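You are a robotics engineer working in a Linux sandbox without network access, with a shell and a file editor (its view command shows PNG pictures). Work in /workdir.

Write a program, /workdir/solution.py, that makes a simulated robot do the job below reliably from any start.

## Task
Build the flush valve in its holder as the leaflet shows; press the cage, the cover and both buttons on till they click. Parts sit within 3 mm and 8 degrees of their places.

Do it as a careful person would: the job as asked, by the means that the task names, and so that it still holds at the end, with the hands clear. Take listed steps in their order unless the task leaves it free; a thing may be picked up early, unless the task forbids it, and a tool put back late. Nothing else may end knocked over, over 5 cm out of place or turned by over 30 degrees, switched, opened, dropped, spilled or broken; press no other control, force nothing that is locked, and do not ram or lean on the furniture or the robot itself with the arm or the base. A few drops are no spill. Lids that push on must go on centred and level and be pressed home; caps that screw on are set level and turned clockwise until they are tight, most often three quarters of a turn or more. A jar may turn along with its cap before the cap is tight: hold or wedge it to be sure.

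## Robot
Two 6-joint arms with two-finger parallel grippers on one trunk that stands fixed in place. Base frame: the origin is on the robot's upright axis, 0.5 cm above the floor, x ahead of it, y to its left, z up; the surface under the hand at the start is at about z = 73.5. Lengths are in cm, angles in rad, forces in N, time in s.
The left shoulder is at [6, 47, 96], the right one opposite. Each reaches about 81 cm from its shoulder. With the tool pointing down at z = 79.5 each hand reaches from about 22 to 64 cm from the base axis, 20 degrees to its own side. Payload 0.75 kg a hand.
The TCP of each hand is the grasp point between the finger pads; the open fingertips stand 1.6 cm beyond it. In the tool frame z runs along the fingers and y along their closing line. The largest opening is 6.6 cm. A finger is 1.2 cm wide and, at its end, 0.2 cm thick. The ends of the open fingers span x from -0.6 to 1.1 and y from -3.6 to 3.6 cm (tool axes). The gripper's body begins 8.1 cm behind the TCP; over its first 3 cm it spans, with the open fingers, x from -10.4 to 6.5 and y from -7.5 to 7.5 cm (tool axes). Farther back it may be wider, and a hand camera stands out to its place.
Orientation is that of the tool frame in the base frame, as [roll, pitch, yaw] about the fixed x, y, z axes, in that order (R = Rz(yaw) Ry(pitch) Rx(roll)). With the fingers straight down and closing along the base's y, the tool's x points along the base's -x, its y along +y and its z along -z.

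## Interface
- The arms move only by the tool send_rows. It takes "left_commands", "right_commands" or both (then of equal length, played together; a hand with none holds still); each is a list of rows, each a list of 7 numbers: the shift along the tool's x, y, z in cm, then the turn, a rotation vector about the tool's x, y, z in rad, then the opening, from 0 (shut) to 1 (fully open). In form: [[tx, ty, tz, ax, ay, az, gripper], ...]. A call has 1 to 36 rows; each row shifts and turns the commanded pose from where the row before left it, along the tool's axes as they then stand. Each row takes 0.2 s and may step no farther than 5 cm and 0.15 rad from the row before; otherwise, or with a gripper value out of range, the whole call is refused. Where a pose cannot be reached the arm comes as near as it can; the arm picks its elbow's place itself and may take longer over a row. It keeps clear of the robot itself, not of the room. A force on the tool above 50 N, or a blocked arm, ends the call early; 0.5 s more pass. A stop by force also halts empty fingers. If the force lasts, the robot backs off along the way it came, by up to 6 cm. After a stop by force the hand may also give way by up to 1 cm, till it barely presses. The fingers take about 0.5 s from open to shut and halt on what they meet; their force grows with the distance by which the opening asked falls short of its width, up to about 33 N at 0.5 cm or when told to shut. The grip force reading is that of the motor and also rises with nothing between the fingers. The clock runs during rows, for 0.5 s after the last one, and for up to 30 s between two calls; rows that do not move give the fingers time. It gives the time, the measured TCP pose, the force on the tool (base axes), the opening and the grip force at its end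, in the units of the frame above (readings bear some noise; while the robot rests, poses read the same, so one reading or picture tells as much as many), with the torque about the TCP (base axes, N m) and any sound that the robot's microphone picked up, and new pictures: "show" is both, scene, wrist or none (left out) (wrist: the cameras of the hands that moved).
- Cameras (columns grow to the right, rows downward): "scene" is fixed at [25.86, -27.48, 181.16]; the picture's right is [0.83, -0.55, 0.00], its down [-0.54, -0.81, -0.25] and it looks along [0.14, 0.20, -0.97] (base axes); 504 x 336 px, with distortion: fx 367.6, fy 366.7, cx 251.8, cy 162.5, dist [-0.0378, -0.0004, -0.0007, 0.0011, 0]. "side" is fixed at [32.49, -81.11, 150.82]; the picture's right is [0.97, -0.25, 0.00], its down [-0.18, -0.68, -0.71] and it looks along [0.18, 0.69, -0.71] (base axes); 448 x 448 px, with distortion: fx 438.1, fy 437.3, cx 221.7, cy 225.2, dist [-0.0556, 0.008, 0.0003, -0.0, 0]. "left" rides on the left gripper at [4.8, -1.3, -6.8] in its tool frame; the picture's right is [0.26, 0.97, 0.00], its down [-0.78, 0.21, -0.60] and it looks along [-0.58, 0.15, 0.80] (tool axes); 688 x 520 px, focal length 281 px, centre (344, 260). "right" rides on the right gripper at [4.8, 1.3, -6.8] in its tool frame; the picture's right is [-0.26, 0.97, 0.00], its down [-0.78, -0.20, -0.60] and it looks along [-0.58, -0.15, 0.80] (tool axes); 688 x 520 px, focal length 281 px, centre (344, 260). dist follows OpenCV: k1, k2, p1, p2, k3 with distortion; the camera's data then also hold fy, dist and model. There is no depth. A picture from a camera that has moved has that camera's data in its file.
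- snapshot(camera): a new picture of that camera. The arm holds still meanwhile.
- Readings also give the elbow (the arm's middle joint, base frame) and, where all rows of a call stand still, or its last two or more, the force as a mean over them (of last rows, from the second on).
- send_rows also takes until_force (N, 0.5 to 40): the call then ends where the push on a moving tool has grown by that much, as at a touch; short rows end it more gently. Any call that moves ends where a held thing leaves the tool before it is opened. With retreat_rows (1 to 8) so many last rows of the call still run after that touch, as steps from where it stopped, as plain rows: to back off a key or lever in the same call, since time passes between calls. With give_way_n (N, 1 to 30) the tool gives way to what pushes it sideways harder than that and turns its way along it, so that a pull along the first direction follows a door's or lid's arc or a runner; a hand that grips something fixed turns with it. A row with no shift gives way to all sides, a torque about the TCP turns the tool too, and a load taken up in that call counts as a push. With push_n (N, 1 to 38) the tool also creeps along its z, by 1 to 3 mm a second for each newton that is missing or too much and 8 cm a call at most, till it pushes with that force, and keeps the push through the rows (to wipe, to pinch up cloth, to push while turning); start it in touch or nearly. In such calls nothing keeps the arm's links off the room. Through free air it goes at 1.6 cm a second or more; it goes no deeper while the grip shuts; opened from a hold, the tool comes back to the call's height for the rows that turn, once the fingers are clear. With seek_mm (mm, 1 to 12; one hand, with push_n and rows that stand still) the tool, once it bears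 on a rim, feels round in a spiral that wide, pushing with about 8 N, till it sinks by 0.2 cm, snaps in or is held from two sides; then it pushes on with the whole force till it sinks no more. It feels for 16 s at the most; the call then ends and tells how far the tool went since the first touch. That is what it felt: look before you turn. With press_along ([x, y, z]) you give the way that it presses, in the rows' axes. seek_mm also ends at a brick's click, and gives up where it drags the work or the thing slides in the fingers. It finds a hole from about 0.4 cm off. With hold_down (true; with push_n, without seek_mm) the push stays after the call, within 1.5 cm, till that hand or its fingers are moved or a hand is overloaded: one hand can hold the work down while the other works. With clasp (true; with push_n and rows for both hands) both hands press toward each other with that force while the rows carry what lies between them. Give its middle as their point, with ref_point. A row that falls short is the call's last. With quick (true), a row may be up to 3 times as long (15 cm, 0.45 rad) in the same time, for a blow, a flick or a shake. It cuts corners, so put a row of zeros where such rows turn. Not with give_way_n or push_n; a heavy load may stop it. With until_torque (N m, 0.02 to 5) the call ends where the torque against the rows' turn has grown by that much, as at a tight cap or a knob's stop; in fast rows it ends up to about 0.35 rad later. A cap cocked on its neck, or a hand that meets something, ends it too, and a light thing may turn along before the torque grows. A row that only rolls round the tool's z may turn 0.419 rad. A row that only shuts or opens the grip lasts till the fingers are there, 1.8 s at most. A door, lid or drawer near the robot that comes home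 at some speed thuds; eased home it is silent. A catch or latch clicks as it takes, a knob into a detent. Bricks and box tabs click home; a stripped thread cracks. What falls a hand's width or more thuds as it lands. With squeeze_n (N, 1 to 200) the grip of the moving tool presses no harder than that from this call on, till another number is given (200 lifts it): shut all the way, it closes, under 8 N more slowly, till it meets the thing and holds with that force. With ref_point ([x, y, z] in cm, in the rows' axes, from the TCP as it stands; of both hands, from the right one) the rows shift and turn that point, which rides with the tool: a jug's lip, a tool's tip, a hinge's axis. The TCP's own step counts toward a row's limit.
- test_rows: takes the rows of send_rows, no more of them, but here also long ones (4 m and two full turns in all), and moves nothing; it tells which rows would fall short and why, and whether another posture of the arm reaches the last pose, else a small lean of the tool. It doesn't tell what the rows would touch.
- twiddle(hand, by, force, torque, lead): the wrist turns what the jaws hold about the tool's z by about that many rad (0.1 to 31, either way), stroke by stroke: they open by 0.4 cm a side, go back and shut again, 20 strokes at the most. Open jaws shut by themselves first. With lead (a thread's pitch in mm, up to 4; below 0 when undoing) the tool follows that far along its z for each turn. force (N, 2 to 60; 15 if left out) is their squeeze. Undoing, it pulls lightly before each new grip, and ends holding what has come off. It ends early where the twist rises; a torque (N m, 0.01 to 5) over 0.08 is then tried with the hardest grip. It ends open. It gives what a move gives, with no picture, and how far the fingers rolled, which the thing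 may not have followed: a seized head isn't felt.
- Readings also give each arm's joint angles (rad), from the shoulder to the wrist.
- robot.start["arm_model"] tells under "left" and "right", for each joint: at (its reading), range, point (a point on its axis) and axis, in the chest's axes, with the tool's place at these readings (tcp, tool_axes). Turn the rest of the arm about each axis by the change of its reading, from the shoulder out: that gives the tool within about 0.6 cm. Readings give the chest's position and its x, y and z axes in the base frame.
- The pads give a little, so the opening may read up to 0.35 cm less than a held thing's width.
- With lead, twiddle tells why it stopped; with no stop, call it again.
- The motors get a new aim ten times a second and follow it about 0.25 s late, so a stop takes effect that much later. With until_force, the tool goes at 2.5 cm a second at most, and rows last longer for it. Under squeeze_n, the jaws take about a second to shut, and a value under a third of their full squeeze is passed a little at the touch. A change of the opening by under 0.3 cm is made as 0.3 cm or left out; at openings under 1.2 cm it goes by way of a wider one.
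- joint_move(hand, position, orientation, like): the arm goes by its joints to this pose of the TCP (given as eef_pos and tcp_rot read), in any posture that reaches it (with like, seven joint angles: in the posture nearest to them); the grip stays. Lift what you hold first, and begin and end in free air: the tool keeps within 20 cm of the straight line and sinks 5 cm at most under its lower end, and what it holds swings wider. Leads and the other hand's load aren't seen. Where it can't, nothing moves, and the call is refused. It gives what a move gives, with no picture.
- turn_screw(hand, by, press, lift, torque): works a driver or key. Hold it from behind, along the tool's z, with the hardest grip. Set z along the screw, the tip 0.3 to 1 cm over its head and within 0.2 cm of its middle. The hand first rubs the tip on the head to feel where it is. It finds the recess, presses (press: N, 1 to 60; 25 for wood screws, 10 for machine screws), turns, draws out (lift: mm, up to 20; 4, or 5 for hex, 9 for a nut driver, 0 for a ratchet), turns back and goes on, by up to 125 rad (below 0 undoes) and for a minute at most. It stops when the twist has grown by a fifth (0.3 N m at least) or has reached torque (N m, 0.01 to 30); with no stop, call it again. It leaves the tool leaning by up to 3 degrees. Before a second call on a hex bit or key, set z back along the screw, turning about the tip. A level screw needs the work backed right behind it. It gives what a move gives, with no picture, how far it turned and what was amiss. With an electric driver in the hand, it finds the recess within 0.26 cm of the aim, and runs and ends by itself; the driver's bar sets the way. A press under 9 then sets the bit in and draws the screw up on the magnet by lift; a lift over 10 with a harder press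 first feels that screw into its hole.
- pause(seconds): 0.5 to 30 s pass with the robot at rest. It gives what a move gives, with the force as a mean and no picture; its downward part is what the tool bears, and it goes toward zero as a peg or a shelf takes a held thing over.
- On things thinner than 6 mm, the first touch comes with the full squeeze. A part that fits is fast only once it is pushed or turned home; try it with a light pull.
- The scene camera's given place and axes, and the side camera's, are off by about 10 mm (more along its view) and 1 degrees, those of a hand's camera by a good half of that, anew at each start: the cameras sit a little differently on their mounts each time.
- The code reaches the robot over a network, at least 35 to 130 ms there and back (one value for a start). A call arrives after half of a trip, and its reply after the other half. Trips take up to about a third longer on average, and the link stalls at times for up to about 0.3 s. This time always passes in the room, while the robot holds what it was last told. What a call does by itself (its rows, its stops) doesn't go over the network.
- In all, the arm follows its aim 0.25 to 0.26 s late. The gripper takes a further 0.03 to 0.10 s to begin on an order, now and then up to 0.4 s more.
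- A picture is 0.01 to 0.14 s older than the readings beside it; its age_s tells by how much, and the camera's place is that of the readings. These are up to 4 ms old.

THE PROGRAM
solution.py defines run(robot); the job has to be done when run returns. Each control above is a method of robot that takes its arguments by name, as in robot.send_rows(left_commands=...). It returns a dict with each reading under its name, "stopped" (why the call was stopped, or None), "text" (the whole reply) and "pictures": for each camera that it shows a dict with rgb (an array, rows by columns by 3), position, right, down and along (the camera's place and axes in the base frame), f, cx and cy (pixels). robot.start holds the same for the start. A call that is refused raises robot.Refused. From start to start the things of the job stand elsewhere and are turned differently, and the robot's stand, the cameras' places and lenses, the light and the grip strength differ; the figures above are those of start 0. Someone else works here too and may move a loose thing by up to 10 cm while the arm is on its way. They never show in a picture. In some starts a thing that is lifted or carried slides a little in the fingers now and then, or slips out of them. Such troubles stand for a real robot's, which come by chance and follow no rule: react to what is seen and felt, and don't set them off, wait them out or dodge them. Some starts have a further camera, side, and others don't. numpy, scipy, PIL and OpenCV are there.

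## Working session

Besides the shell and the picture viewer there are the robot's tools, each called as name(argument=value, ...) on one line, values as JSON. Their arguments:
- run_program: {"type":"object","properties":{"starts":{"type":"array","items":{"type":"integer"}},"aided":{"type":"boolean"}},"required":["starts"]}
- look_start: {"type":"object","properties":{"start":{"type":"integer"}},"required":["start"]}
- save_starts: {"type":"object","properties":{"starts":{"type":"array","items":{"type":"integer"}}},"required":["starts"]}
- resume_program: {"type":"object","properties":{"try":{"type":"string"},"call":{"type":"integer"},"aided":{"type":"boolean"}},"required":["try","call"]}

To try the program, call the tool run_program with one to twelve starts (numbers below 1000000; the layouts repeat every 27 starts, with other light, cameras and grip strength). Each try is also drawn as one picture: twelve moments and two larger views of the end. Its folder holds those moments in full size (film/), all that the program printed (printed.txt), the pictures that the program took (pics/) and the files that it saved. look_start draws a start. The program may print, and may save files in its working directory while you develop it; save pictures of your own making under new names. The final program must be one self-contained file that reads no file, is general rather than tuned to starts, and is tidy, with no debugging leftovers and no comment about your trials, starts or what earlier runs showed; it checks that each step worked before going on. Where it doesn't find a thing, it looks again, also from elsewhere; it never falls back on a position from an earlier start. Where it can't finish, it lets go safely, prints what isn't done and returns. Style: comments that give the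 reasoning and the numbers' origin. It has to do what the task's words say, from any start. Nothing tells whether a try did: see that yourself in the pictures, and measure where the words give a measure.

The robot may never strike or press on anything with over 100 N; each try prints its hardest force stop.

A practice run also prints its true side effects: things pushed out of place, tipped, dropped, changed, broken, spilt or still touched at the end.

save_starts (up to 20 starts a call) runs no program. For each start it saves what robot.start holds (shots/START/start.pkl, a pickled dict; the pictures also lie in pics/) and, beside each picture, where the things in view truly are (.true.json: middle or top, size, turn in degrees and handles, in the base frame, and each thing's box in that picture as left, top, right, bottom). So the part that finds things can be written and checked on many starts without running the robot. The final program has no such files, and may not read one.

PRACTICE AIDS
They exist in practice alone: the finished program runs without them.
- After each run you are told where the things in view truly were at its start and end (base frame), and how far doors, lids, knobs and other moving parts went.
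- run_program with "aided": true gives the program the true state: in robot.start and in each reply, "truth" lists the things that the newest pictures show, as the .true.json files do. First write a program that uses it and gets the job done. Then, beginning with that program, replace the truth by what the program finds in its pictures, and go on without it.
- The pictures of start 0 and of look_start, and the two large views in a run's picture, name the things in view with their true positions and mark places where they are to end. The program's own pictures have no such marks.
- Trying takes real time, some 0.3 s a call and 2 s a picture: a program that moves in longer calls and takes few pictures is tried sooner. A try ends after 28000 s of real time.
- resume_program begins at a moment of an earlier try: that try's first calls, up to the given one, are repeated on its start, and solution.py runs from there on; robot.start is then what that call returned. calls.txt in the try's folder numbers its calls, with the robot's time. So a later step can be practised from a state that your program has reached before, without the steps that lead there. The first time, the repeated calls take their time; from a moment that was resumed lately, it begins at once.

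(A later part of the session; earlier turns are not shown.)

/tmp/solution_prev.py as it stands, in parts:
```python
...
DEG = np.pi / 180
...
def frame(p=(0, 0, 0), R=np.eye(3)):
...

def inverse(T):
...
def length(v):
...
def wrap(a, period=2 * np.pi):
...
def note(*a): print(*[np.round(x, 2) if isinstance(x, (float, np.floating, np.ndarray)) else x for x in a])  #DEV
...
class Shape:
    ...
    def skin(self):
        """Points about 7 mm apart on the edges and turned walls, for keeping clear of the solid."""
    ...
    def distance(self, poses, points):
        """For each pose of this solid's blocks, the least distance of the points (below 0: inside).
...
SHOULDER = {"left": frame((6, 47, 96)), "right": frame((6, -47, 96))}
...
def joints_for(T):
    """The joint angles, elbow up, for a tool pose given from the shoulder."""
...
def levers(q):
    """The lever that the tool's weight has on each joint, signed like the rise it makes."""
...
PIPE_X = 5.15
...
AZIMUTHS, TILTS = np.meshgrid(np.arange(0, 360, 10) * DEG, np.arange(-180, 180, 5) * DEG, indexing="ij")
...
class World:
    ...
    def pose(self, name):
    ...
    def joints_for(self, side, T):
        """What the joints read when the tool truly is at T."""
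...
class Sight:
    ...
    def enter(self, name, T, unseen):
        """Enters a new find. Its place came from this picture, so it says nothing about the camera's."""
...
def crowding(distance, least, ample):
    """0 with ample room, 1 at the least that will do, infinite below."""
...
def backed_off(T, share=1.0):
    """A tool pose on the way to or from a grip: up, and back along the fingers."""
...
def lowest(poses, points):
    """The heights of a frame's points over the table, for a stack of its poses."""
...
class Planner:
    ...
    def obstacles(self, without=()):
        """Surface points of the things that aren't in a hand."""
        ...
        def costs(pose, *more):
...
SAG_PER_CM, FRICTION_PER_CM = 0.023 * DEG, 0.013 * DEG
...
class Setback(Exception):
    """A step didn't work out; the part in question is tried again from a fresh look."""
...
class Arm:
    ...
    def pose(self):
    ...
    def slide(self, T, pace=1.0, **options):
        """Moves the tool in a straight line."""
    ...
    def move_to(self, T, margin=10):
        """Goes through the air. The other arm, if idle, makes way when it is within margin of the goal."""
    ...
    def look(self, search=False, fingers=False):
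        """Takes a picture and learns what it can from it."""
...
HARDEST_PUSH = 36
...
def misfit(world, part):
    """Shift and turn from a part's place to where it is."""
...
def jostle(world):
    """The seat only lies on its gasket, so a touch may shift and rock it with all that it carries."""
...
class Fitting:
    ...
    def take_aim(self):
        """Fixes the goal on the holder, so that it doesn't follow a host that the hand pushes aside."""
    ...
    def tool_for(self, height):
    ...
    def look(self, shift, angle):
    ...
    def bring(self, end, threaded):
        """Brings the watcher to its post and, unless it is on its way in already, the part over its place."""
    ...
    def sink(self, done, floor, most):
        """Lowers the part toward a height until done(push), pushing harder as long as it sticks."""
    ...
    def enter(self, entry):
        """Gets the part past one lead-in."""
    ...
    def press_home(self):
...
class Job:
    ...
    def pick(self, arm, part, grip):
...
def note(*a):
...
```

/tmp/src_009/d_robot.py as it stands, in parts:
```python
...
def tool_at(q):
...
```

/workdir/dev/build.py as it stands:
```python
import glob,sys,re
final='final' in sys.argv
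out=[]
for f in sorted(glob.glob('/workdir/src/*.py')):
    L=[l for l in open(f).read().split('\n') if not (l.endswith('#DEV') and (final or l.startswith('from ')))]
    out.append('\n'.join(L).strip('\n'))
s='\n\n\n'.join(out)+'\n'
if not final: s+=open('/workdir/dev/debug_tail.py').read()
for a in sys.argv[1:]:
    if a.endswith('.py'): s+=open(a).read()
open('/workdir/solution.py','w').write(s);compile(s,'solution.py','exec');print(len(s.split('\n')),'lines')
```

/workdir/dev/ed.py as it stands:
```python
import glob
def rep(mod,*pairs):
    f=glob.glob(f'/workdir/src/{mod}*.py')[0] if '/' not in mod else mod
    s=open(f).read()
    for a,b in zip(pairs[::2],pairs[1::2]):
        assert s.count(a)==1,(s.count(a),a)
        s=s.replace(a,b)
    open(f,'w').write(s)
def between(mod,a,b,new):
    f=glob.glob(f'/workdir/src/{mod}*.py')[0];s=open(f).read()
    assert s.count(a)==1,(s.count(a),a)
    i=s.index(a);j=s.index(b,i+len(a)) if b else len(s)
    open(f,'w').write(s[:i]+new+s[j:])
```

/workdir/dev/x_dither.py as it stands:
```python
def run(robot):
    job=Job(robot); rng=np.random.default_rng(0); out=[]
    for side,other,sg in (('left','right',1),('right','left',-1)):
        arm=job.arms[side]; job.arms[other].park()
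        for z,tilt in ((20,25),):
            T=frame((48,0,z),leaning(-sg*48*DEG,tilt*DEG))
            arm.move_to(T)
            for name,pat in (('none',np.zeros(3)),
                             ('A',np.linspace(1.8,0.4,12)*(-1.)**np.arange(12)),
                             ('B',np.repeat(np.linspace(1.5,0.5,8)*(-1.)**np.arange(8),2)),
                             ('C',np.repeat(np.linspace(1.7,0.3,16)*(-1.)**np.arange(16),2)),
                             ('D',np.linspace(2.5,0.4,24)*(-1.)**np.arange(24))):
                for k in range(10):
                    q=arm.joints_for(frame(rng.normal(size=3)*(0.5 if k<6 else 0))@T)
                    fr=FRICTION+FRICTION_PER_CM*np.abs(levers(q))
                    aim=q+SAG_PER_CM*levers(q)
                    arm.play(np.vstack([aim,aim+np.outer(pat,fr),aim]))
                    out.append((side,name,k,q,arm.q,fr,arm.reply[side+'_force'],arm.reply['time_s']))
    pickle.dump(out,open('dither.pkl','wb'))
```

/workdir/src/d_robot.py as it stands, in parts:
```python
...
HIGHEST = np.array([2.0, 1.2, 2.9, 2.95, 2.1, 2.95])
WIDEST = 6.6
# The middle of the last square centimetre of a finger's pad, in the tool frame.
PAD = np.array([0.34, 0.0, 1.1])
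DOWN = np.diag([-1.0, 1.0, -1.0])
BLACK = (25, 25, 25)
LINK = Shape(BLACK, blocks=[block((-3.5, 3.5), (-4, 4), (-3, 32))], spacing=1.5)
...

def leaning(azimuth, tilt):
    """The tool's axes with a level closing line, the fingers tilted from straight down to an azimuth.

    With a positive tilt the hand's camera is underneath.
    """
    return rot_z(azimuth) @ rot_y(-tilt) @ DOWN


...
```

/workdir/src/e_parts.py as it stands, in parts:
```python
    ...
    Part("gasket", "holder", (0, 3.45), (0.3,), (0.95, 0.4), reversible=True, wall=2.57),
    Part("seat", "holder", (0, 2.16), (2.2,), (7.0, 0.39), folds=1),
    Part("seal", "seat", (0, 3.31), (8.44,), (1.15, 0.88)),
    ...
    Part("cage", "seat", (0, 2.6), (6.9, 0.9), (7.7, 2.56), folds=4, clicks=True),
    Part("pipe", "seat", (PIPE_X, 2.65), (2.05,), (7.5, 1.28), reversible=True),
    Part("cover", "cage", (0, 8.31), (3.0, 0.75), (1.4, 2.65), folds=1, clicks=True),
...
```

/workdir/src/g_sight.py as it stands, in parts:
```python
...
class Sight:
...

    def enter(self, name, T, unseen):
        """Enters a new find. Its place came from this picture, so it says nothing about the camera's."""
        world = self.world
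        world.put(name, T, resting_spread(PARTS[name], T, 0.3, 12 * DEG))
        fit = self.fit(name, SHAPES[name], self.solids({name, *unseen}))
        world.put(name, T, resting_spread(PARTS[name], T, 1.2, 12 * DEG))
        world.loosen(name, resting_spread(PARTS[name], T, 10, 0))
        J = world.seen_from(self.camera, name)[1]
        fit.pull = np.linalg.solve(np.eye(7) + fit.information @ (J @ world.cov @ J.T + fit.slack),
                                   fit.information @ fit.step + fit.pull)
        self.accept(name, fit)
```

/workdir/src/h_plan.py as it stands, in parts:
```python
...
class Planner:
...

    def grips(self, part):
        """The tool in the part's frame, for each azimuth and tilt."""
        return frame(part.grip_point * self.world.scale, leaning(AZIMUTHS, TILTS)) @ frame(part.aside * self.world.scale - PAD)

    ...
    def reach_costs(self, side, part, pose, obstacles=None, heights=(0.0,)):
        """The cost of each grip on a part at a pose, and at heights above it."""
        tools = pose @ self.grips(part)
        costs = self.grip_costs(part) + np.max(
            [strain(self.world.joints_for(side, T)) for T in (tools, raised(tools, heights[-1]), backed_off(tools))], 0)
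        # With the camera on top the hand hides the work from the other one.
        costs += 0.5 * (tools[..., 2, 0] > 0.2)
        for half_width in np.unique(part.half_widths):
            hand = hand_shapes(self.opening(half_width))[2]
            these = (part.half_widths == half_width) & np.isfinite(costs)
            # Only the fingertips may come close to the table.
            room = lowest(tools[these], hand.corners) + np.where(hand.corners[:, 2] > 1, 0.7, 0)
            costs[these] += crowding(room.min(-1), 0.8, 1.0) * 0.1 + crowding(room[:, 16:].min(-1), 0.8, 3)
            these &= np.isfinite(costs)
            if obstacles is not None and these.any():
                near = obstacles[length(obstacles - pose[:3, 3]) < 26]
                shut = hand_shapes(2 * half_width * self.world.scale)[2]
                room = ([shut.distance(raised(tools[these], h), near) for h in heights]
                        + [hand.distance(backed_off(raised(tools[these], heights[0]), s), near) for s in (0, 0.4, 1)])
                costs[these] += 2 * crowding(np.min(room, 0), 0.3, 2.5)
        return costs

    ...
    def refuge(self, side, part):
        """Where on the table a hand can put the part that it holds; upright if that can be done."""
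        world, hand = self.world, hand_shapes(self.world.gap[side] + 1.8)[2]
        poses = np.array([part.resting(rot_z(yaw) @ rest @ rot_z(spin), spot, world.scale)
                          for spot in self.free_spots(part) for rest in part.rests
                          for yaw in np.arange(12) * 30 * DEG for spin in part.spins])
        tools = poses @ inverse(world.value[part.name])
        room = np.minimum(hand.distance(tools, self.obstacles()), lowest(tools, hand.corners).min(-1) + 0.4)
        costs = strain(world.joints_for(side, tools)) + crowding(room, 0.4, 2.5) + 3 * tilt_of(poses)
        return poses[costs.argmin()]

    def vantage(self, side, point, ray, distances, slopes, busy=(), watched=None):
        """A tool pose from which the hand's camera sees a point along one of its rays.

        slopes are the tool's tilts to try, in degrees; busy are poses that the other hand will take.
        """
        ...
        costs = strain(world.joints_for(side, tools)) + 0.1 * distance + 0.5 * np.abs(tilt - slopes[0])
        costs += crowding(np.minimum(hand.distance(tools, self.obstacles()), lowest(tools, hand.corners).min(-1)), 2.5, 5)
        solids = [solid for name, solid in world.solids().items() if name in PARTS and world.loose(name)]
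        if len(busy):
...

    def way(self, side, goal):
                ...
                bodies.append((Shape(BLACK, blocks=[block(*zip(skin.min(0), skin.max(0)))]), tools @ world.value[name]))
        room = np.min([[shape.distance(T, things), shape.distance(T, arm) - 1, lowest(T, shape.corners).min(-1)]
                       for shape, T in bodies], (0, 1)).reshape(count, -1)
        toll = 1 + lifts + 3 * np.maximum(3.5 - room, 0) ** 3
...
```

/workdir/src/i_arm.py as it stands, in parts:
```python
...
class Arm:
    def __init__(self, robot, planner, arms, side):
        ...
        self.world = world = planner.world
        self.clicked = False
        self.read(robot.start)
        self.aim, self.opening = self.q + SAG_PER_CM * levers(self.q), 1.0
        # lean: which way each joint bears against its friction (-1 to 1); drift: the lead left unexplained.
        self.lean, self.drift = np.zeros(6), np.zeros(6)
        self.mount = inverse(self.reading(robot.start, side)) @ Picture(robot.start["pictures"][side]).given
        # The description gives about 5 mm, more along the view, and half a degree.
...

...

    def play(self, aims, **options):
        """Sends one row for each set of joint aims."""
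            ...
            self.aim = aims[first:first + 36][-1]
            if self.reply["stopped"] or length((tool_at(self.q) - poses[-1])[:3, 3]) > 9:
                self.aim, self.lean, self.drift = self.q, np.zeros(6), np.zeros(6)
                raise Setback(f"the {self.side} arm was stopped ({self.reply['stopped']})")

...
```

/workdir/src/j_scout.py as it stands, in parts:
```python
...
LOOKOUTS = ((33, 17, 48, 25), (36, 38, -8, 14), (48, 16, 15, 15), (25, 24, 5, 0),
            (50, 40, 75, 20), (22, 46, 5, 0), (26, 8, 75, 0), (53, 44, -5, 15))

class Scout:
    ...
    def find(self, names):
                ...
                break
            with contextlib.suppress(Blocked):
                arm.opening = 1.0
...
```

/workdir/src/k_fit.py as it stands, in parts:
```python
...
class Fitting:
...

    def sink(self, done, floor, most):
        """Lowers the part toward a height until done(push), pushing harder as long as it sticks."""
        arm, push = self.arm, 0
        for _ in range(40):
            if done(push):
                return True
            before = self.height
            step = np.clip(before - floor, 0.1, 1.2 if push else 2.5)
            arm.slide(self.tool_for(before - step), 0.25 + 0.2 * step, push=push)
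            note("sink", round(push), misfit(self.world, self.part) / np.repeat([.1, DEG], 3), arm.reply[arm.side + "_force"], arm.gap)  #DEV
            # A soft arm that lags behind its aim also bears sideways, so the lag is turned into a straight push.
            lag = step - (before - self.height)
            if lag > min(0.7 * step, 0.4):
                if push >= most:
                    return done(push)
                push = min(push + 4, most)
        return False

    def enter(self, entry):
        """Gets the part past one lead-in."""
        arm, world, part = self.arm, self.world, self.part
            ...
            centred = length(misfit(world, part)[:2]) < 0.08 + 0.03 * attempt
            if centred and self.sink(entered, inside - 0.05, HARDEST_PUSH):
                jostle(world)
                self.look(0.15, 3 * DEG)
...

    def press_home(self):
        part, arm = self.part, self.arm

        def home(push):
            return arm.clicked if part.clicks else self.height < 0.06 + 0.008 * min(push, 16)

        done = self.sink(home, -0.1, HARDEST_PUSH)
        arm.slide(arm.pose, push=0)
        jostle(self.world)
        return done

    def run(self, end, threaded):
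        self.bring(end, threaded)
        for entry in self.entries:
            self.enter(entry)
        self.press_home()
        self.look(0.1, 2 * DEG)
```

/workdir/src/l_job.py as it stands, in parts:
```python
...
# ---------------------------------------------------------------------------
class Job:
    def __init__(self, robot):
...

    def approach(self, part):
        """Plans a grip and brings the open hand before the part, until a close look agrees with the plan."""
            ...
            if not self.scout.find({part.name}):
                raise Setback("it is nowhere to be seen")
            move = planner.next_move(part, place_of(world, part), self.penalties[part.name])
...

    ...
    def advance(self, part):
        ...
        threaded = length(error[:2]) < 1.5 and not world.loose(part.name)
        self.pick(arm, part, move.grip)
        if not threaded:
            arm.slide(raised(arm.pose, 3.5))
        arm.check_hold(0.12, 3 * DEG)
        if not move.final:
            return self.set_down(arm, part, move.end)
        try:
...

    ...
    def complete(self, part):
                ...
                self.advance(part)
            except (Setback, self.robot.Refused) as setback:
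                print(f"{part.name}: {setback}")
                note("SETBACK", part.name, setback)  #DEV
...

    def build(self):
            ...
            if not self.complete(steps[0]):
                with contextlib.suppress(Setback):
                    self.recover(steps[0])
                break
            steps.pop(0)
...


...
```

run_program(starts=[0,10], aided=true)

```text
start 0: the program crashed; ended at 21 s after 13 calls; force stops 0; side effects: none; picture: runs/013_start0/film.png
truly, at the start (base frame, cm): tank gasket middle [37.9, 27.3, 74.0], turned -77.0 degrees; valve seat middle [33.5, -11.0, 79.5], turned -29.0 degrees; valve seal middle [21.2, 15.6, 74.1], turned -152.0 degrees; lift tube middle [48.9, 18.6, 77.3], turned -138.0 degrees; green float middle [43.7, 4.5, 74.5], turned -172.0 degrees; blue float middle [61.9, 26.2, 74.9], turned -7.0 degrees; overflow pipe middle [66.4, -23.4, 79.7], turned -99.0 degrees; overflow funnel middle [39.2, -47.0, 74.9], turned 74.0 degrees; valve cage middle [49.4, -49.3, 76.1], turned -70.0 degrees; top cover middle [45.5, -27.5, 74.7], turned -150.0 degrees; big button middle [46.3, -39.6, 74.2], turned -172.0 degrees; small button middle [40.7, -20.0, 74.2], turned 1.0 degrees
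truly, at the end (base frame, cm): tank gasket middle [37.9, 27.3, 74.0], turned -77.0 degrees; valve seat middle [33.5, -11.0, 79.5], turned -29.0 degrees; valve seal middle [21.2, 15.6, 74.1], turned -152.0 degrees; lift tube middle [48.9, 18.6, 77.3], turned -138.0 degrees; green float middle [43.7, 4.5, 74.5], turned -172.0 degrees; blue float middle [61.9, 26.2, 74.9], turned -7.0 degrees; overflow pipe middle [66.4, -23.4, 79.7], turned -99.0 degrees; overflow funnel middle [39.2, -47.0, 74.9], turned 74.0 degrees; valve cage middle [49.4, -49.3, 76.1], turned -70.0 degrees; top cover middle [45.5, -27.5, 74.7], turned -150.0 degrees; big button middle [46.3, -39.6, 74.2], turned -172.0 degrees; small button middle [40.7, -20.0, 74.2], turned 1.0 degrees; valve leaflet middle [81.2, -17.8, 87.1], turned -87.0 degrees
Traceback (most recent call last):
  File "solution.py", line 1963, in run
    arm.play(np.vstack([aim,aim+np.outer(pat,fr),aim]))
    ~~~~~~~~^^^^^^^^^^^^^^^^^^^^^^^^^^^^^^^^^^^^^^^^^^^
  File "solution.py", line 1387, in play
    self.read(self.robot.send_rows(**{self.side + "_commands": rows}, **options))
              ~~~~~~~~~~~~~~~~~~~~^^^^^^^^^^^^^^^^^^^^^^^^^^^^^^^^^^^^^^^^^^^^^^
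Refused: row 3 steps farther than a row can; nothing moved

start 10: the program crashed; ended at 21 s after 13 calls; force stops 0; side effects: none; picture: runs/013_start10/film.png
truly, at the start (base frame, cm): tank gasket middle [53.1, 17.9, 74.8], turned -178.0 degrees; valve seat middle [34.2, 15.4, 80.3], turned -152.0 degrees; valve seal middle [63.0, 36.0, 74.9], turned -24.0 degrees; lift tube middle [49.6, 28.6, 78.1], turned 56.0 degrees; green float middle [36.1, 5.4, 75.3], turned 43.0 degrees; blue float middle [40.4, 26.9, 75.7], turned 168.0 degrees; overflow pipe middle [45.0, -24.7, 80.5], turned -119.0 degrees; overflow funnel middle [58.9, 0.7, 75.7], turned -168.0 degrees; valve cage middle [62.6, -12.7, 76.9], turned 158.0 degrees; top cover middle [53.3, -27.4, 75.4], turned -90.0 degrees; big button middle [47.8, -12.9, 75.0], turned -34.0 degrees; small button middle [53.9, -13.7, 75.0], turned -74.0 degrees
truly, at the end (base frame, cm): tank gasket middle [53.1, 17.9, 74.8], turned -178.0 degrees; valve seat middle [34.2, 15.4, 80.3], turned -152.0 degrees; valve seal middle [63.0, 36.0, 74.9], turned -24.0 degrees; lift tube middle [49.6, 28.6, 78.1], turned 56.0 degrees; green float middle [36.1, 5.4, 75.3], turned 43.0 degrees; blue float middle [40.4, 26.9, 75.7], turned 168.0 degrees; overflow pipe middle [45.0, -24.7, 80.5], turned -119.0 degrees; overflow funnel middle [58.9, 0.7, 75.7], turned -168.0 degrees; valve cage middle [62.6, -12.7, 76.9], turned 158.0 degrees; top cover middle [53.3, -27.4, 75.4], turned -90.0 degrees; big button middle [47.8, -12.9, 75.0], turned -34.0 degrees; small button middle [53.9, -13.7, 75.0], turned -74.0 degrees; valve leaflet middle [81.0, 10.8, 87.5], turned -96.0 degrees
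Traceback (most recent call last):
  File "solution.py", line 1963, in run
    arm.play(np.vstack([aim,aim+np.outer(pat,fr),aim]))
    ~~~~~~~~^^^^^^^^^^^^^^^^^^^^^^^^^^^^^^^^^^^^^^^^^^^
  File "solution.py", line 1387, in play
    self.read(self.robot.send_rows(**{self.side + "_commands": rows}, **options))
              ~~~~~~~~~~~~~~~~~~~~^^^^^^^^^^^^^^^^^^^^^^^^^^^^^^^^^^^^^^^^^^^^^^
Refused: row 3 steps farther than a row can; nothing moved
```

```bash
cd /workdir && cat > /tmp/d.py <<'E'
from d_robot import *
import pickle,glob
np.set_printoptions(precision=2,suppress=True,linewidth=200)
for f in sorted(glob.glob('runs/013*/dither.pkl')):
  O=pickle.load(open(f,'rb'));print(f)
  for side in ('left','right'):
    for name in dict.fromkeys(o[1] for o in O):
        R=[o for o in O if o[:2]==(side,name)]
        e=np.array([o[4]-o[3] for o in R]); p=np.array([(tool_at(o[4])-tool_at(o[3]))[:3,3] for o in R])*10
        print(side,name,'joint sd',e.std(0)/DEG,'tcp mean',p.mean(0),'sd',p.std(0),'same aim sd',p[6:].std(0),'F sd',np.std([o[6] for o in R],0))
print(R[0][5]/DEG)
E
dev/py /tmp/d.py
```

```text
Traceback (most recent call last):
  File "/tmp/d.py", line 11, in <module>
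    print(R[0][5]/DEG)
          ^
NameError: name 'R' is not defined
```

```bash
cd /workdir && sed -i 's/aim+np.outer(pat,fr),aim\]))/aim+np.outer(pat,fr*(1,1,-1,1,1,1)),aim]),quick=True)/' dev/x_dither.py && python3 dev/build.py dev/x_dither.py && sed -i 's/013/014/' /tmp/d.py
```

```text
1966 lines
```

run_program(starts=[10], aided=true)

```text
start 10: the program ran to its end; ended at 456 s after 104 calls; force stops 0; side effects: none; picture: runs/014_start10/film.png
truly, at the start (base frame, cm): tank gasket middle [53.1, 17.9, 74.8], turned -178.0 degrees; valve seat middle [34.2, 15.4, 80.3], turned -152.0 degrees; valve seal middle [63.0, 36.0, 74.9], turned -24.0 degrees; lift tube middle [49.6, 28.6, 78.1], turned 56.0 degrees; green float middle [36.1, 5.4, 75.3], turned 43.0 degrees; blue float middle [40.4, 26.9, 75.7], turned 168.0 degrees; overflow pipe middle [45.0, -24.7, 80.5], turned -119.0 degrees; overflow funnel middle [58.9, 0.7, 75.7], turned -168.0 degrees; valve cage middle [62.6, -12.7, 76.9], turned 158.0 degrees; top cover middle [53.3, -27.4, 75.4], turned -90.0 degrees; big button middle [47.8, -12.9, 75.0], turned -34.0 degrees; small button middle [53.9, -13.7, 75.0], turned -74.0 degrees
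truly, at the end (base frame, cm): tank gasket middle [53.1, 17.9, 74.8], turned -178.0 degrees; valve seat middle [34.2, 15.4, 80.3], turned -152.0 degrees; valve seal middle [63.0, 36.0, 74.9], turned -24.0 degrees; lift tube middle [49.6, 28.6, 78.1], turned 56.0 degrees; green float middle [36.1, 5.4, 75.3], turned 43.0 degrees; blue float middle [40.4, 26.9, 75.7], turned 168.0 degrees; overflow pipe middle [45.0, -24.7, 80.5], turned -119.0 degrees; overflow funnel middle [58.9, 0.7, 75.7], turned -168.0 degrees; valve cage middle [62.6, -12.7, 76.9], turned 158.0 degrees; top cover middle [53.3, -27.4, 75.4], turned -90.0 degrees; big button middle [47.8, -12.9, 75.0], turned -34.0 degrees; small button middle [53.9, -13.7, 75.0], turned -74.0 degrees; valve leaflet middle [81.0, 10.8, 87.5], turned -96.0 degrees
```

```bash
cd /workdir && dev/py /tmp/d.py
```

```text
runs/014_start10/dither.pkl
left none joint sd [0.22 0.6  0.36 0.06 0.13 0.19] tcp mean [-1.28 -0.2   1.59] sd [2.1  1.45 4.58] same aim sd [0. 0. 0.] F sd [5.23 5.43 1.21]
left A joint sd [0.09 0.16 0.25 0.15 0.23 0.15] tcp mean [ 0.1   1.07 -3.71] sd [0.69 1.09 1.17] same aim sd [0.51 0.61 0.72] F sd [2.95 3.23 0.94]
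left B joint sd [0.06 0.2  0.3  0.13 0.22 0.21] tcp mean [-0.94 -0.9  -1.55] sd [0.96 0.56 0.95] same aim sd [0.39 0.33 0.54] F sd [2.4  2.52 0.84]
left C joint sd [0.04 0.11 0.23 0.16 0.18 0.13] tcp mean [-0.06 -0.01 -0.27] sd [0.9  0.72 1.07] same aim sd [0.93 0.68 1.34] F sd [2.4  2.6  0.74]
left D joint sd [0.06 0.11 0.23 0.12 0.26 0.12] tcp mean [ 0.82 -0.48 -0.13] sd [0.54 0.68 1.19] same aim sd [0.54 0.53 0.8 ] F sd [1.64 1.92 0.64]
right none joint sd [0.32 0.51 0.49 0.07 0.21 0.24] tcp mean [-0.56  0.81  1.86] sd [3.08 1.77 4.97] same aim sd [0.04 0.   0.  ] F sd [3.92 3.78 1.2 ]
right A joint sd [0.08 0.26 0.19 0.14 0.29 0.08] tcp mean [-0.46  0.9  -2.06] sd [0.67 1.23 1.88] same aim sd [0.5  0.98 0.78] F sd [2.86 3.16 1.17]
right B joint sd [0.05 0.12 0.3  0.11 0.21 0.14] tcp mean [0.86 0.45 0.53] sd [0.32 0.78 1.31] same aim sd [0.39 0.43 0.89] F sd [1.64 1.85 0.5 ]
right C joint sd [0.05 0.14 0.21 0.12 0.33 0.15] tcp mean [ 0.63 -0.31  0.15] sd [0.62 0.71 1.93] same aim sd [0.38 0.8  1.75] F sd [2.2  2.74 0.87]
right D joint sd [0.11 0.19 0.28 0.15 0.24 0.15] tcp mean [0.73 0.39 0.42] sd [1.23 1.05 0.91] same aim sd [0.41 0.68 0.84] F sd [1.84 2.04 0.62]
[0.28 0.89 0.6  0.15 0.19 0.28]
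```

```bash
cd /workdir && for r in runs/00[789]* runs/011*; do echo $r; grep -B6 -A1 "heard" $r/log.txt | grep -v '#' | cut -c1-110 | head -24; done 2>/dev/null | head -70; grep " gap " runs/011*/log.txt | cut -c1-90; dev/lg 011_start5 283 301 '#'
```

```text
runs/007_start10
runs/008_start10
 283    entered 0.93 [-0.1  1.   1.4  0.3  0.2 -0.2] [0.8, -0.1, 1.4]
 284    down [-0.4  0.4  1.1  0.2  0.3  0. ] [-3.2, -3.4, 4.9]
 285    in hand change [ 0.1 -0.  -0.3  0.1 -0.1 -0.2] 5.16
 286    error [-0.4  0.4  1.1  0.2  0.3  0. ] [-0.5  0.2  0.8  0.3  0.4 -0.2] [-0.4  0.2  1.   0.4  0.2 -0.1]
 287    !! {'heard': 'snap'}
 287    press 8 [-0.5  0.7  0.   0.4  0.  -0.3] [-1.6, -2.5, 7.0]
runs/009_start0
runs/009_start10
runs/009_start5
runs/011_start0
runs/011_start10
runs/011_start5
250 error [-0.4 -1. 17.9 -0. 0. 0.2] [-0.8 -0.9 17.8 0.2 0.2 0.3]
254 settle 4 [0.3 -0.6 1.4] [-0. 0. 0.1] drift [-0. -0.4 0.5 -0.1 -0.3 0.2]
255 sink 0 [-1.5 0.3 4.8 -0. 0.3 -0.1] [-1.6, -3.3, 2.0] 4.98
256 sink 0 [0.3 -0.2 1.8 -0.2 -0.2 0.2] [0.4, 1.4, 1.7] 4.98
257 sink 0 [-0. -0.5 1.6 -0.1 0.1 0.1] [-2.1, -5.7, 2.5] 4.98
258 sink 4 [-0.9 -1.3 1.4 -0.3 0.4 -0. ] [-3.0, -4.8, 6.9] 4.98
259 !! {'heard': 'snap'}
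259 sink 8 [-0.5 -0.3 0.7 -0.2 0.2 0.2] [2.8, 5.9, 9.5] 4.98
runs/011_start0/log.txt:24 gap 0.70 expected 0.81 25.40
runs/011_start0/log.txt:60 gap 0.67 expected 0.79 32.90
runs/011_start10/log.txt:28 gap 0.73 expected 0.83 18.00
runs/011_start10/log.txt:62 gap 0.76 expected 0.82 17.50
runs/011_start10/log.txt:91 gap 0.70 expected 0.80 23.40
runs/011_start5/log.txt:34 gap 0.73 expected 0.80 16.00
runs/011_start5/log.txt:74 gap 0.67 expected 0.78 21.20
runs/011_start5/log.txt:106 gap 1.48 expected 1.75 21.00
runs/011_start5/log.txt:139 gap 2.04 expected 2.15 20.20
runs/011_start5/log.txt:175 gap 3.92 expected 4.14 21.20
runs/011_start5/log.txt:206 gap 4.03 expected 4.14 21.30
runs/011_start5/log.txt:235 gap 4.98 expected 5.10 21.10
runs/011_start5/log.txt:273 gap 2.44 expected 2.55 20.80
284 error [0.6 -0.3 27.4 0.2 -0.2 0. ] [1. -0.5 27.1 0.3 -0.4 0. ]
289 settle 4 [1.3 -0.4 0. ] [-0.2 0. 0. ] drift [0.1 -0.2 0.2 0.3 -0.1 -0. ]
290 sink 0 [1.2 -1.8 18.1 -0.2 -0.5 -0. ] [-5.6, -5.4, 4.9] 2.44
291 sink 4 [0. -0.9 14.1 -0.4 -0.3 -0. ] [2.0, 1.1, 7.3] 2.44
292 sink 0 [4.5 -1.6 13.1 -0.2 -1.3 -0. ] [-6.8, -6.4, 8.9] 2.44
293 sink 4 [4. -1.2 10.1 -0.6 -1.2 -0. ] [1.4, 1.1, 10.2] 2.44
294 sink 8 [0.2 -0.3 -0.9 -0.1 -0.2 -0. ] [1.7, 3.1, 9.4] 2.44
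296 in hand change [-1.7 0.1 0.2 0.1 1.2 -0. ] 2.44
297 error [0.1 -0.2 -1.6 0.7 -0.4 0. ] [-0.4 0.2 -2. 0.6 0.4 -0. ]
301 placed [True, True] [-0.1 -0.2 -2.4 0.5 -0. 0. ]
301 == cover
301 plan cover left tilt 10 stops 0 costs 0.00 1.73
```

```bash
cd /workdir && cat > /tmp/e.py <<'E'
from ed import *
rep('d_robot','''WIDEST = 6.6
''','''WIDEST = 6.6
# The shoulders stand on a deck. The robot keeps its hands off this x and z of the
# deck's front edge, and this far from the shoulders' upright axes (found with test_rows).
DECK, COLUMN = (17.6, 83.2), 9.0
''','''def leaning(azimuth''','''def body_room(poses, shape):
    """How far a solid stays from the deck and the shoulders, for poses in the base frame."""
    room = np.full(len(poses), 9.0)
    near = (poses[:, 0, :3] @ shape.corners.T).min(1) + poses[:, 0, 3] < DECK[0] + 4
    x, y, z = (poses[near, :3, :3] @ shape.skin.T + poses[near, :3, 3:]).transpose(1, 0, 2)
    axis = SHOULDER["left"][:2, 3]
    room[near] = np.minimum(np.maximum(x - DECK[0], z - DECK[1]),
                            np.hypot(x - axis[0], np.abs(y) - axis[1]) - COLUMN).min(1)
    return room


def leaning(azimuth''')
rep('h_plan','''    def grips(self, part):''','''    def body_room(self, side, tools, hand):
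        """The hand must clear the robot's body both truly and by the readings, which the robot goes by."""
        return np.minimum(body_room(inverse(self.world.pose("robot")) @ tools, hand),
                          body_room(SHOULDER[side] @ tool_at(self.world.joints_for(side, tools)), hand))

    def grips(self, part):''',
'''            these &= np.isfinite(costs)
            if obstacles''','''            these &= np.isfinite(costs)
            costs[these] += 2 * crowding(np.min([self.body_room(side, backed_off(tools[these], share), hand)
                                                 for share in (0, 0.6, 1.2)], 0), 0.4, 2)
            these &= np.isfinite(costs)
            if obstacles''',
'''        room = np.minimum(hand.distance(tools, self.obstacles()), lowest(tools, hand.corners).min(-1) + 0.4)
''','''        room = np.min([hand.distance(tools, self.obstacles()), lowest(tools, hand.corners).min(-1) + 0.4,
                       self.body_room(side, backed_off(tools, 0.5), hand) - 2], 0)
''',
'''        costs += crowding(np.minimum(hand.distance(tools, self.obstacles()), lowest(tools, hand.corners).min(-1)), 2.5, 5)
''','''        costs += crowding(np.min([hand.distance(tools, self.obstacles()), lowest(tools, hand.corners).min(-1),
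                                  self.body_room(side, tools, hand)], 0), 2.5, 5)
''',
'''        room = np.min([[shape.distance(T, things), shape.distance(T, arm) - 1, lowest(T, shape.corners).min(-1)]
                       for shape, T in bodies], (0, 1)).reshape(count, -1)''',
'''        room = np.min([[shape.distance(T, things), shape.distance(T, arm) - 1, lowest(T, shape.corners).min(-1),
                        body_room(inverse(world.pose("robot")) @ T, shape)]
                       for shape, T in bodies], (0, 1)).reshape(count, -1)''')
rep('j_scout','(22, 46, 5, 0)','(27, 46, 5, -8)',
'''            arm.move_to(T)
            sights.append''','''            with contextlib.suppress(Setback):
                arm.move_to(T)
            sights.append''','contextlib.suppress(Blocked)','contextlib.suppress(Setback)')
rep('i_arm','''            if self.reply["stopped"] or length((tool_at(self.q) - poses[-1])[:3, 3]) > 9:
                self.aim, self.lean, self.drift = self.q, np.zeros(6), np.zeros(6)
                raise Setback(f"the {self.side} arm was stopped ({self.reply['stopped']})")''',
'''            if self.reply["stopped"] or "out of reach" in self.reply["text"]:
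                self.forget_aim()
                raise Setback(f"the {self.side} arm fell short ({self.reply['stopped'] or 'out of reach'})")''',
'''        self.aim, self.opening = self.q + SAG_PER_CM * levers(self.q), 1.0
        # lean: which way each joint bears against its friction (-1 to 1); drift: the lead left unexplained.
        self.lean, self.drift = np.zeros(6), np.zeros(6)
''','''        self.forget_aim()
''','self.clicked = False\n','self.clicked, self.opening = False, 1.0\n',
'''    def play(self''','''    def forget_aim(self):
        """Guesses the motors' aim from the joints; what is wrong with the guess is then learnt as drift."""
        self.aim = self.q + SAG_PER_CM * levers(self.q)
        # lean: which way each joint bears against its friction (-1 to 1); drift: the lead left unexplained.
        self.lean, self.drift = np.zeros(6), np.zeros(6)

    def play(self''')
rep('e_parts','(0, 2.16), (2.2,)','(0, 2.16), (2.2, 1.2)','(PIPE_X, 2.65), (2.05,)','(PIPE_X, 2.5), (2.2,)')
between('k_fit','    def sink(','    def enter(','''    def sink(self, done, floor, most):
        """Lowers the part toward a height until done(push), pushing with up to most newtons."""
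        arm, push = self.arm, 0
        for _ in range(40):
            if done(push):
                return True
            before = self.height
            step = np.clip(before - floor, 0.15, 0.8)
            arm.slide(self.tool_for(before - step), 0.4, push=push)
            note("sink", round(push), misfit(self.world, self.part) / np.repeat([.1, DEG], 3), arm.reply[arm.side + "_force"], arm.gap)  #DEV
            lag = step - (before - self.height)
            stuck = lag > 0.7 * step
            if stuck and push >= most:
                return done(push)
            # An arm that lags bears down with about 6 N a cm, but also sideways; so its lag
            # is turned into a straight push for the next step.
            push = np.clip(push + 6 * (lag - 0.05) + 2.5 * stuck, 0, most)
        return False

''')
between('k_fit','    def press_home(',None,'''    def press_home(self):
        """Presses in rounds, each harder, and looks between them: the part may have slid in the fingers."""
        part, arm = self.part, self.arm

        def home(push):
            if part.clicks:
                return arm.clicked or self.height < -0.3
            # Pads and gasket give by about a millimetre under 12 N.
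            return self.height < 0.06 + 0.008 * min(push, 12)

        for most in (14, 22, HARDEST_PUSH):
            self.sink(home, -0.1, most)
            arm.slide(arm.pose, push=0)
            jostle(self.world)
            self.look(0.15, 2 * DEG)
            if arm.clicked if part.clicks else self.height < 0.2:
                return
            # Drawn back a little, a jammed part comes free and can be squared up.
            self.take_aim()
            arm.slide(self.tool_for(self.height + 0.4), push=0)

    def run(self, end, threaded):
        self.bring(end, threaded)
        for entry in self.entries:
            self.enter(entry)
        self.press_home()
''')
rep('k_fit','if centred and self.sink(entered, inside - 0.05, HARDEST_PUSH):\n                jostle(world)','if centred:\n                self.sink(entered, inside - 0.05, 12 + 4 * attempt)\n                jostle(world)')
rep('l_job','''        self.pick(arm, part, move.grip)
''','''        try:
            self.pick(arm, part, move.grip)
        except Setback:
            self.shun(part, move)
            raise
''','''    def approach(self''','''    def shun(self, part, move):
        """Makes a grip that failed, and those like it, dearer for the next plan."""
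        unlike = np.hypot(wrap(AZIMUTHS - AZIMUTHS[move.grip]) / 2, wrap(TILTS - TILTS[move.grip])) / (12 * DEG)
        self.penalties[part.name][list(SHOULDER).index(move.side)] += np.exp(-unlike ** 2)

    def approach(self''',
'''                raise Setback("it is nowhere to be seen")''','''                raise Lost("it is nowhere to be seen")''',
'''class Job:''','''class Lost(Exception):
    """The job can't go on."""


class Job:''',
'''            except (Setback, self.robot.Refused) as setback:
''','''            except Lost as reason:
                print(f"{part.name}: {reason}")
                return False
            except (Setback, self.robot.Refused) as setback:
''')
E
dev/py /tmp/e.py && python3 dev/build.py && cat dev/tplan.py | head -50
```

```text
2003 lines
from u import *
import h_plan
out=[];h_plan.note=lambda *a: out.append(f"{a[2][0]}{a[4]}({a[8]:.1f}+{a[9]:.1f})")
for s in map(int,sys.argv[1:]):
    r=pickle.load(open(f'shots/{s}/start.pkl','rb'));tr=truths(s)
    f=f'/tmp/w{s}.pkl'
    if not os.path.exists(f):
        w=fresh(r)
        for h in SHOULDER:
            si=Sight(w,Picture(r['pictures'][h]),h);si.follow(h)
            for n in w.things: si.follow(n)
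            si.search()
        pickle.dump(w,open(f,'wb'))
    w=pickle.load(open(f,'rb'))
    for n in PARTS:
        if n=='holder':
            if n in w.missing: w.put(n,frame((46,2,0),rot_z(-np.pi/2)),np.eye(6))
        elif n=='cage':
            R=w.pose(n)[:3,:3] if n not in w.missing else rot_z(s*2.)@PARTS[n].rests[1]
            w.put(n,PARTS[n].resting(R,np.array(tr[n]['centre']),w.scale),np.eye(6))
        else: w.put(n,PARTS[n].resting(rot_z(tr[n]['yaw']*DEG),np.array(tr[n]['centre']),w.scale),np.eye(6))
    pl=Planner(w);pl.table=[w.pose(n)[:2,3] for n in list(PARTS)+list(SHOULDER)];t=time.time();out.clear()
    for n,p in list(PARTS.items())[1:]:
        goal=w.pose(p.host)@frame(p.place*w.scale);out.append(n[:5])
        for k in range(4):
            m=pl.next_move(p,goal,0)
            if m is None: out.append('NONE');break
            if m[3]: break
            w.put(n,m[2],np.eye(6))
        w.put(n,inverse(w.pose('holder'))@goal,np.eye(6),'holder')
    print(s,'?'*('holder' in w.missing)+'c'*('cage' in w.missing),round(time.time()-t),' '.join(out))
```

```bash
cd /workdir && (dev/py dev/tplan.py 0 5 3 7 & dev/py dev/tplan.py 1 2 4 6; wait) 2>&1 | tail -20
```

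```text
Traceback (most recent call last):
  File "/workdir/dev/tplan.py", line 17, in <module>
    if n in w.missing: w.put(n,frame((46,2,0),rot_z(-np.pi/2)),np.eye(6))
                       ~~~~~^^^^^^^^^^^^^^^^^^^^^^^^^^^^^^^^^^^^^^^^^^^^^
  File "/workdir/src/f_world.py", line 45, in put
    self.value[name], self.parent[name], self.prior[name] = value, parent, cov
                                         ^^^^^^^^^^
AttributeError: 'World' object has no attribute 'prior'
Traceback (most recent call last):
  File "/workdir/dev/tplan.py", line 17, in <module>
    if n in w.missing: w.put(n,frame((46,2,0),rot_z(-np.pi/2)),np.eye(6))
                       ~~~~~^^^^^^^^^^^^^^^^^^^^^^^^^^^^^^^^^^^^^^^^^^^^^
  File "/workdir/src/f_world.py", line 45, in put
    self.value[name], self.parent[name], self.prior[name] = value, parent, cov
                                         ^^^^^^^^^^
AttributeError: 'World' object has no attribute 'prior'
```

```bash
cd /workdir && sed -i "s/    w=pickle.load(open(f,'rb'))/    w=pickle.load(open(f,'rb'));w.__dict__.setdefault('prior',{})/" dev/tplan.py && export OMP_NUM_THREADS=1 && (dev/py dev/tplan.py 0 5 3 7 & dev/py dev/tplan.py 1 2 4 6; wait) 2>&1 | tail -20
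```

```text
1 ?c 7 gaske l-10(0.0+1.4) seat l25(0.0+0.0) seal l20(0.0+2.4) tube l60(0.0+2.0) green r30(0.0+1.5) blue  l25(0.0+1.5) cage r125(0.8+3.4) r80(0.0+1.3) pipe r20(0.0+0.2) cover r30(0.4+2.6) funne r20(0.0+0.7) big b r35(0.3+1.7) small r25(0.4+3.1)
2 ? 3 gaske r25(0.0+1.6) seat l20(0.0+0.0) seal r30(0.2+2.6) tube NONE green r40(0.1+1.5) blue  l40(0.5+1.5) cage r80(0.1+1.4) pipe r20(0.0+0.2) cover r35(0.3+2.6) funne r20(0.0+0.7) big b r35(0.0+1.7) small r25(0.5+3.1)
4 ? 2 gaske l-10(0.0+1.4) seat l35(0.0+0.0) seal l25(0.0+2.4) tube l60(0.0+2.0) green l35(0.0+1.5) blue  r30(0.0+1.4) cage r85(0.4+1.6) pipe r20(0.0+0.2) cover r25(0.7+2.4) funne r20(0.0+0.7) big b r40(0.0+3.1) small r25(0.0+3.4)
6  1 gaske l40(0.0+1.9) seat l35(0.0+0.0) seal l35(0.0+2.6) tube r25(0.0+2.1) green r20(0.0+1.6) blue  l45(0.0+1.5) cage r80(0.3+1.4) pipe r20(0.0+0.3) cover r25(0.6+2.1) funne r20(0.0+0.7) big b r35(0.1+2.5) small r25(0.4+2.9)
0 ?c 3 gaske l-10(0.0+1.4) seat l25(0.0+0.0) seal l20(0.1+2.4) tube l60(0.0+2.0) green NONE blue  l30(0.0+1.4) cage r80(0.0+1.3) pipe r25(0.0+0.2) cover r25(0.1+2.2) funne r20(0.0+0.6) big b r40(0.1+2.9) small r25(0.2+3.1)
5 ? 8 gaske l-10(0.0+1.4) seat l20(0.0+0.0) seal l25(0.0+2.4) tube l25(0.0+2.0) green l30(0.0+1.5) blue  l25(0.0+1.5) cage r120(0.0+3.3) l80(0.0+1.3) pipe r55(0.0+0.3) cover r40(0.0+2.0) funne r20(0.0+0.7) big b NONE small r45(2.3+4.8) l25(0.1+2.4)
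3 ? 7 gaske l-10(0.0+1.4) seat l45(0.0+0.1) seal r40(0.4+2.6) tube l25(0.0+2.1) green l30(0.0+1.5) blue  l30(0.0+1.5) cage NONE pipe r20(0.0+0.2) cover r40(0.0+2.0) funne r20(0.0+0.7) big b r45(4.1+2.9) small NONE
7 ?c 2 gaske l-10(0.0+1.3) seat l30(0.0+0.0) seal r40(0.0+2.5) tube l25(0.0+2.0) green l35(0.0+1.4) blue  l30(0.0+1.4) cage r85(0.4+2.1) pipe r20(0.0+0.1) cover r30(0.2+2.0) funne r20(0.0+0.6) big b l30(1.7+2.3) small r25(0.2+3.0)
```

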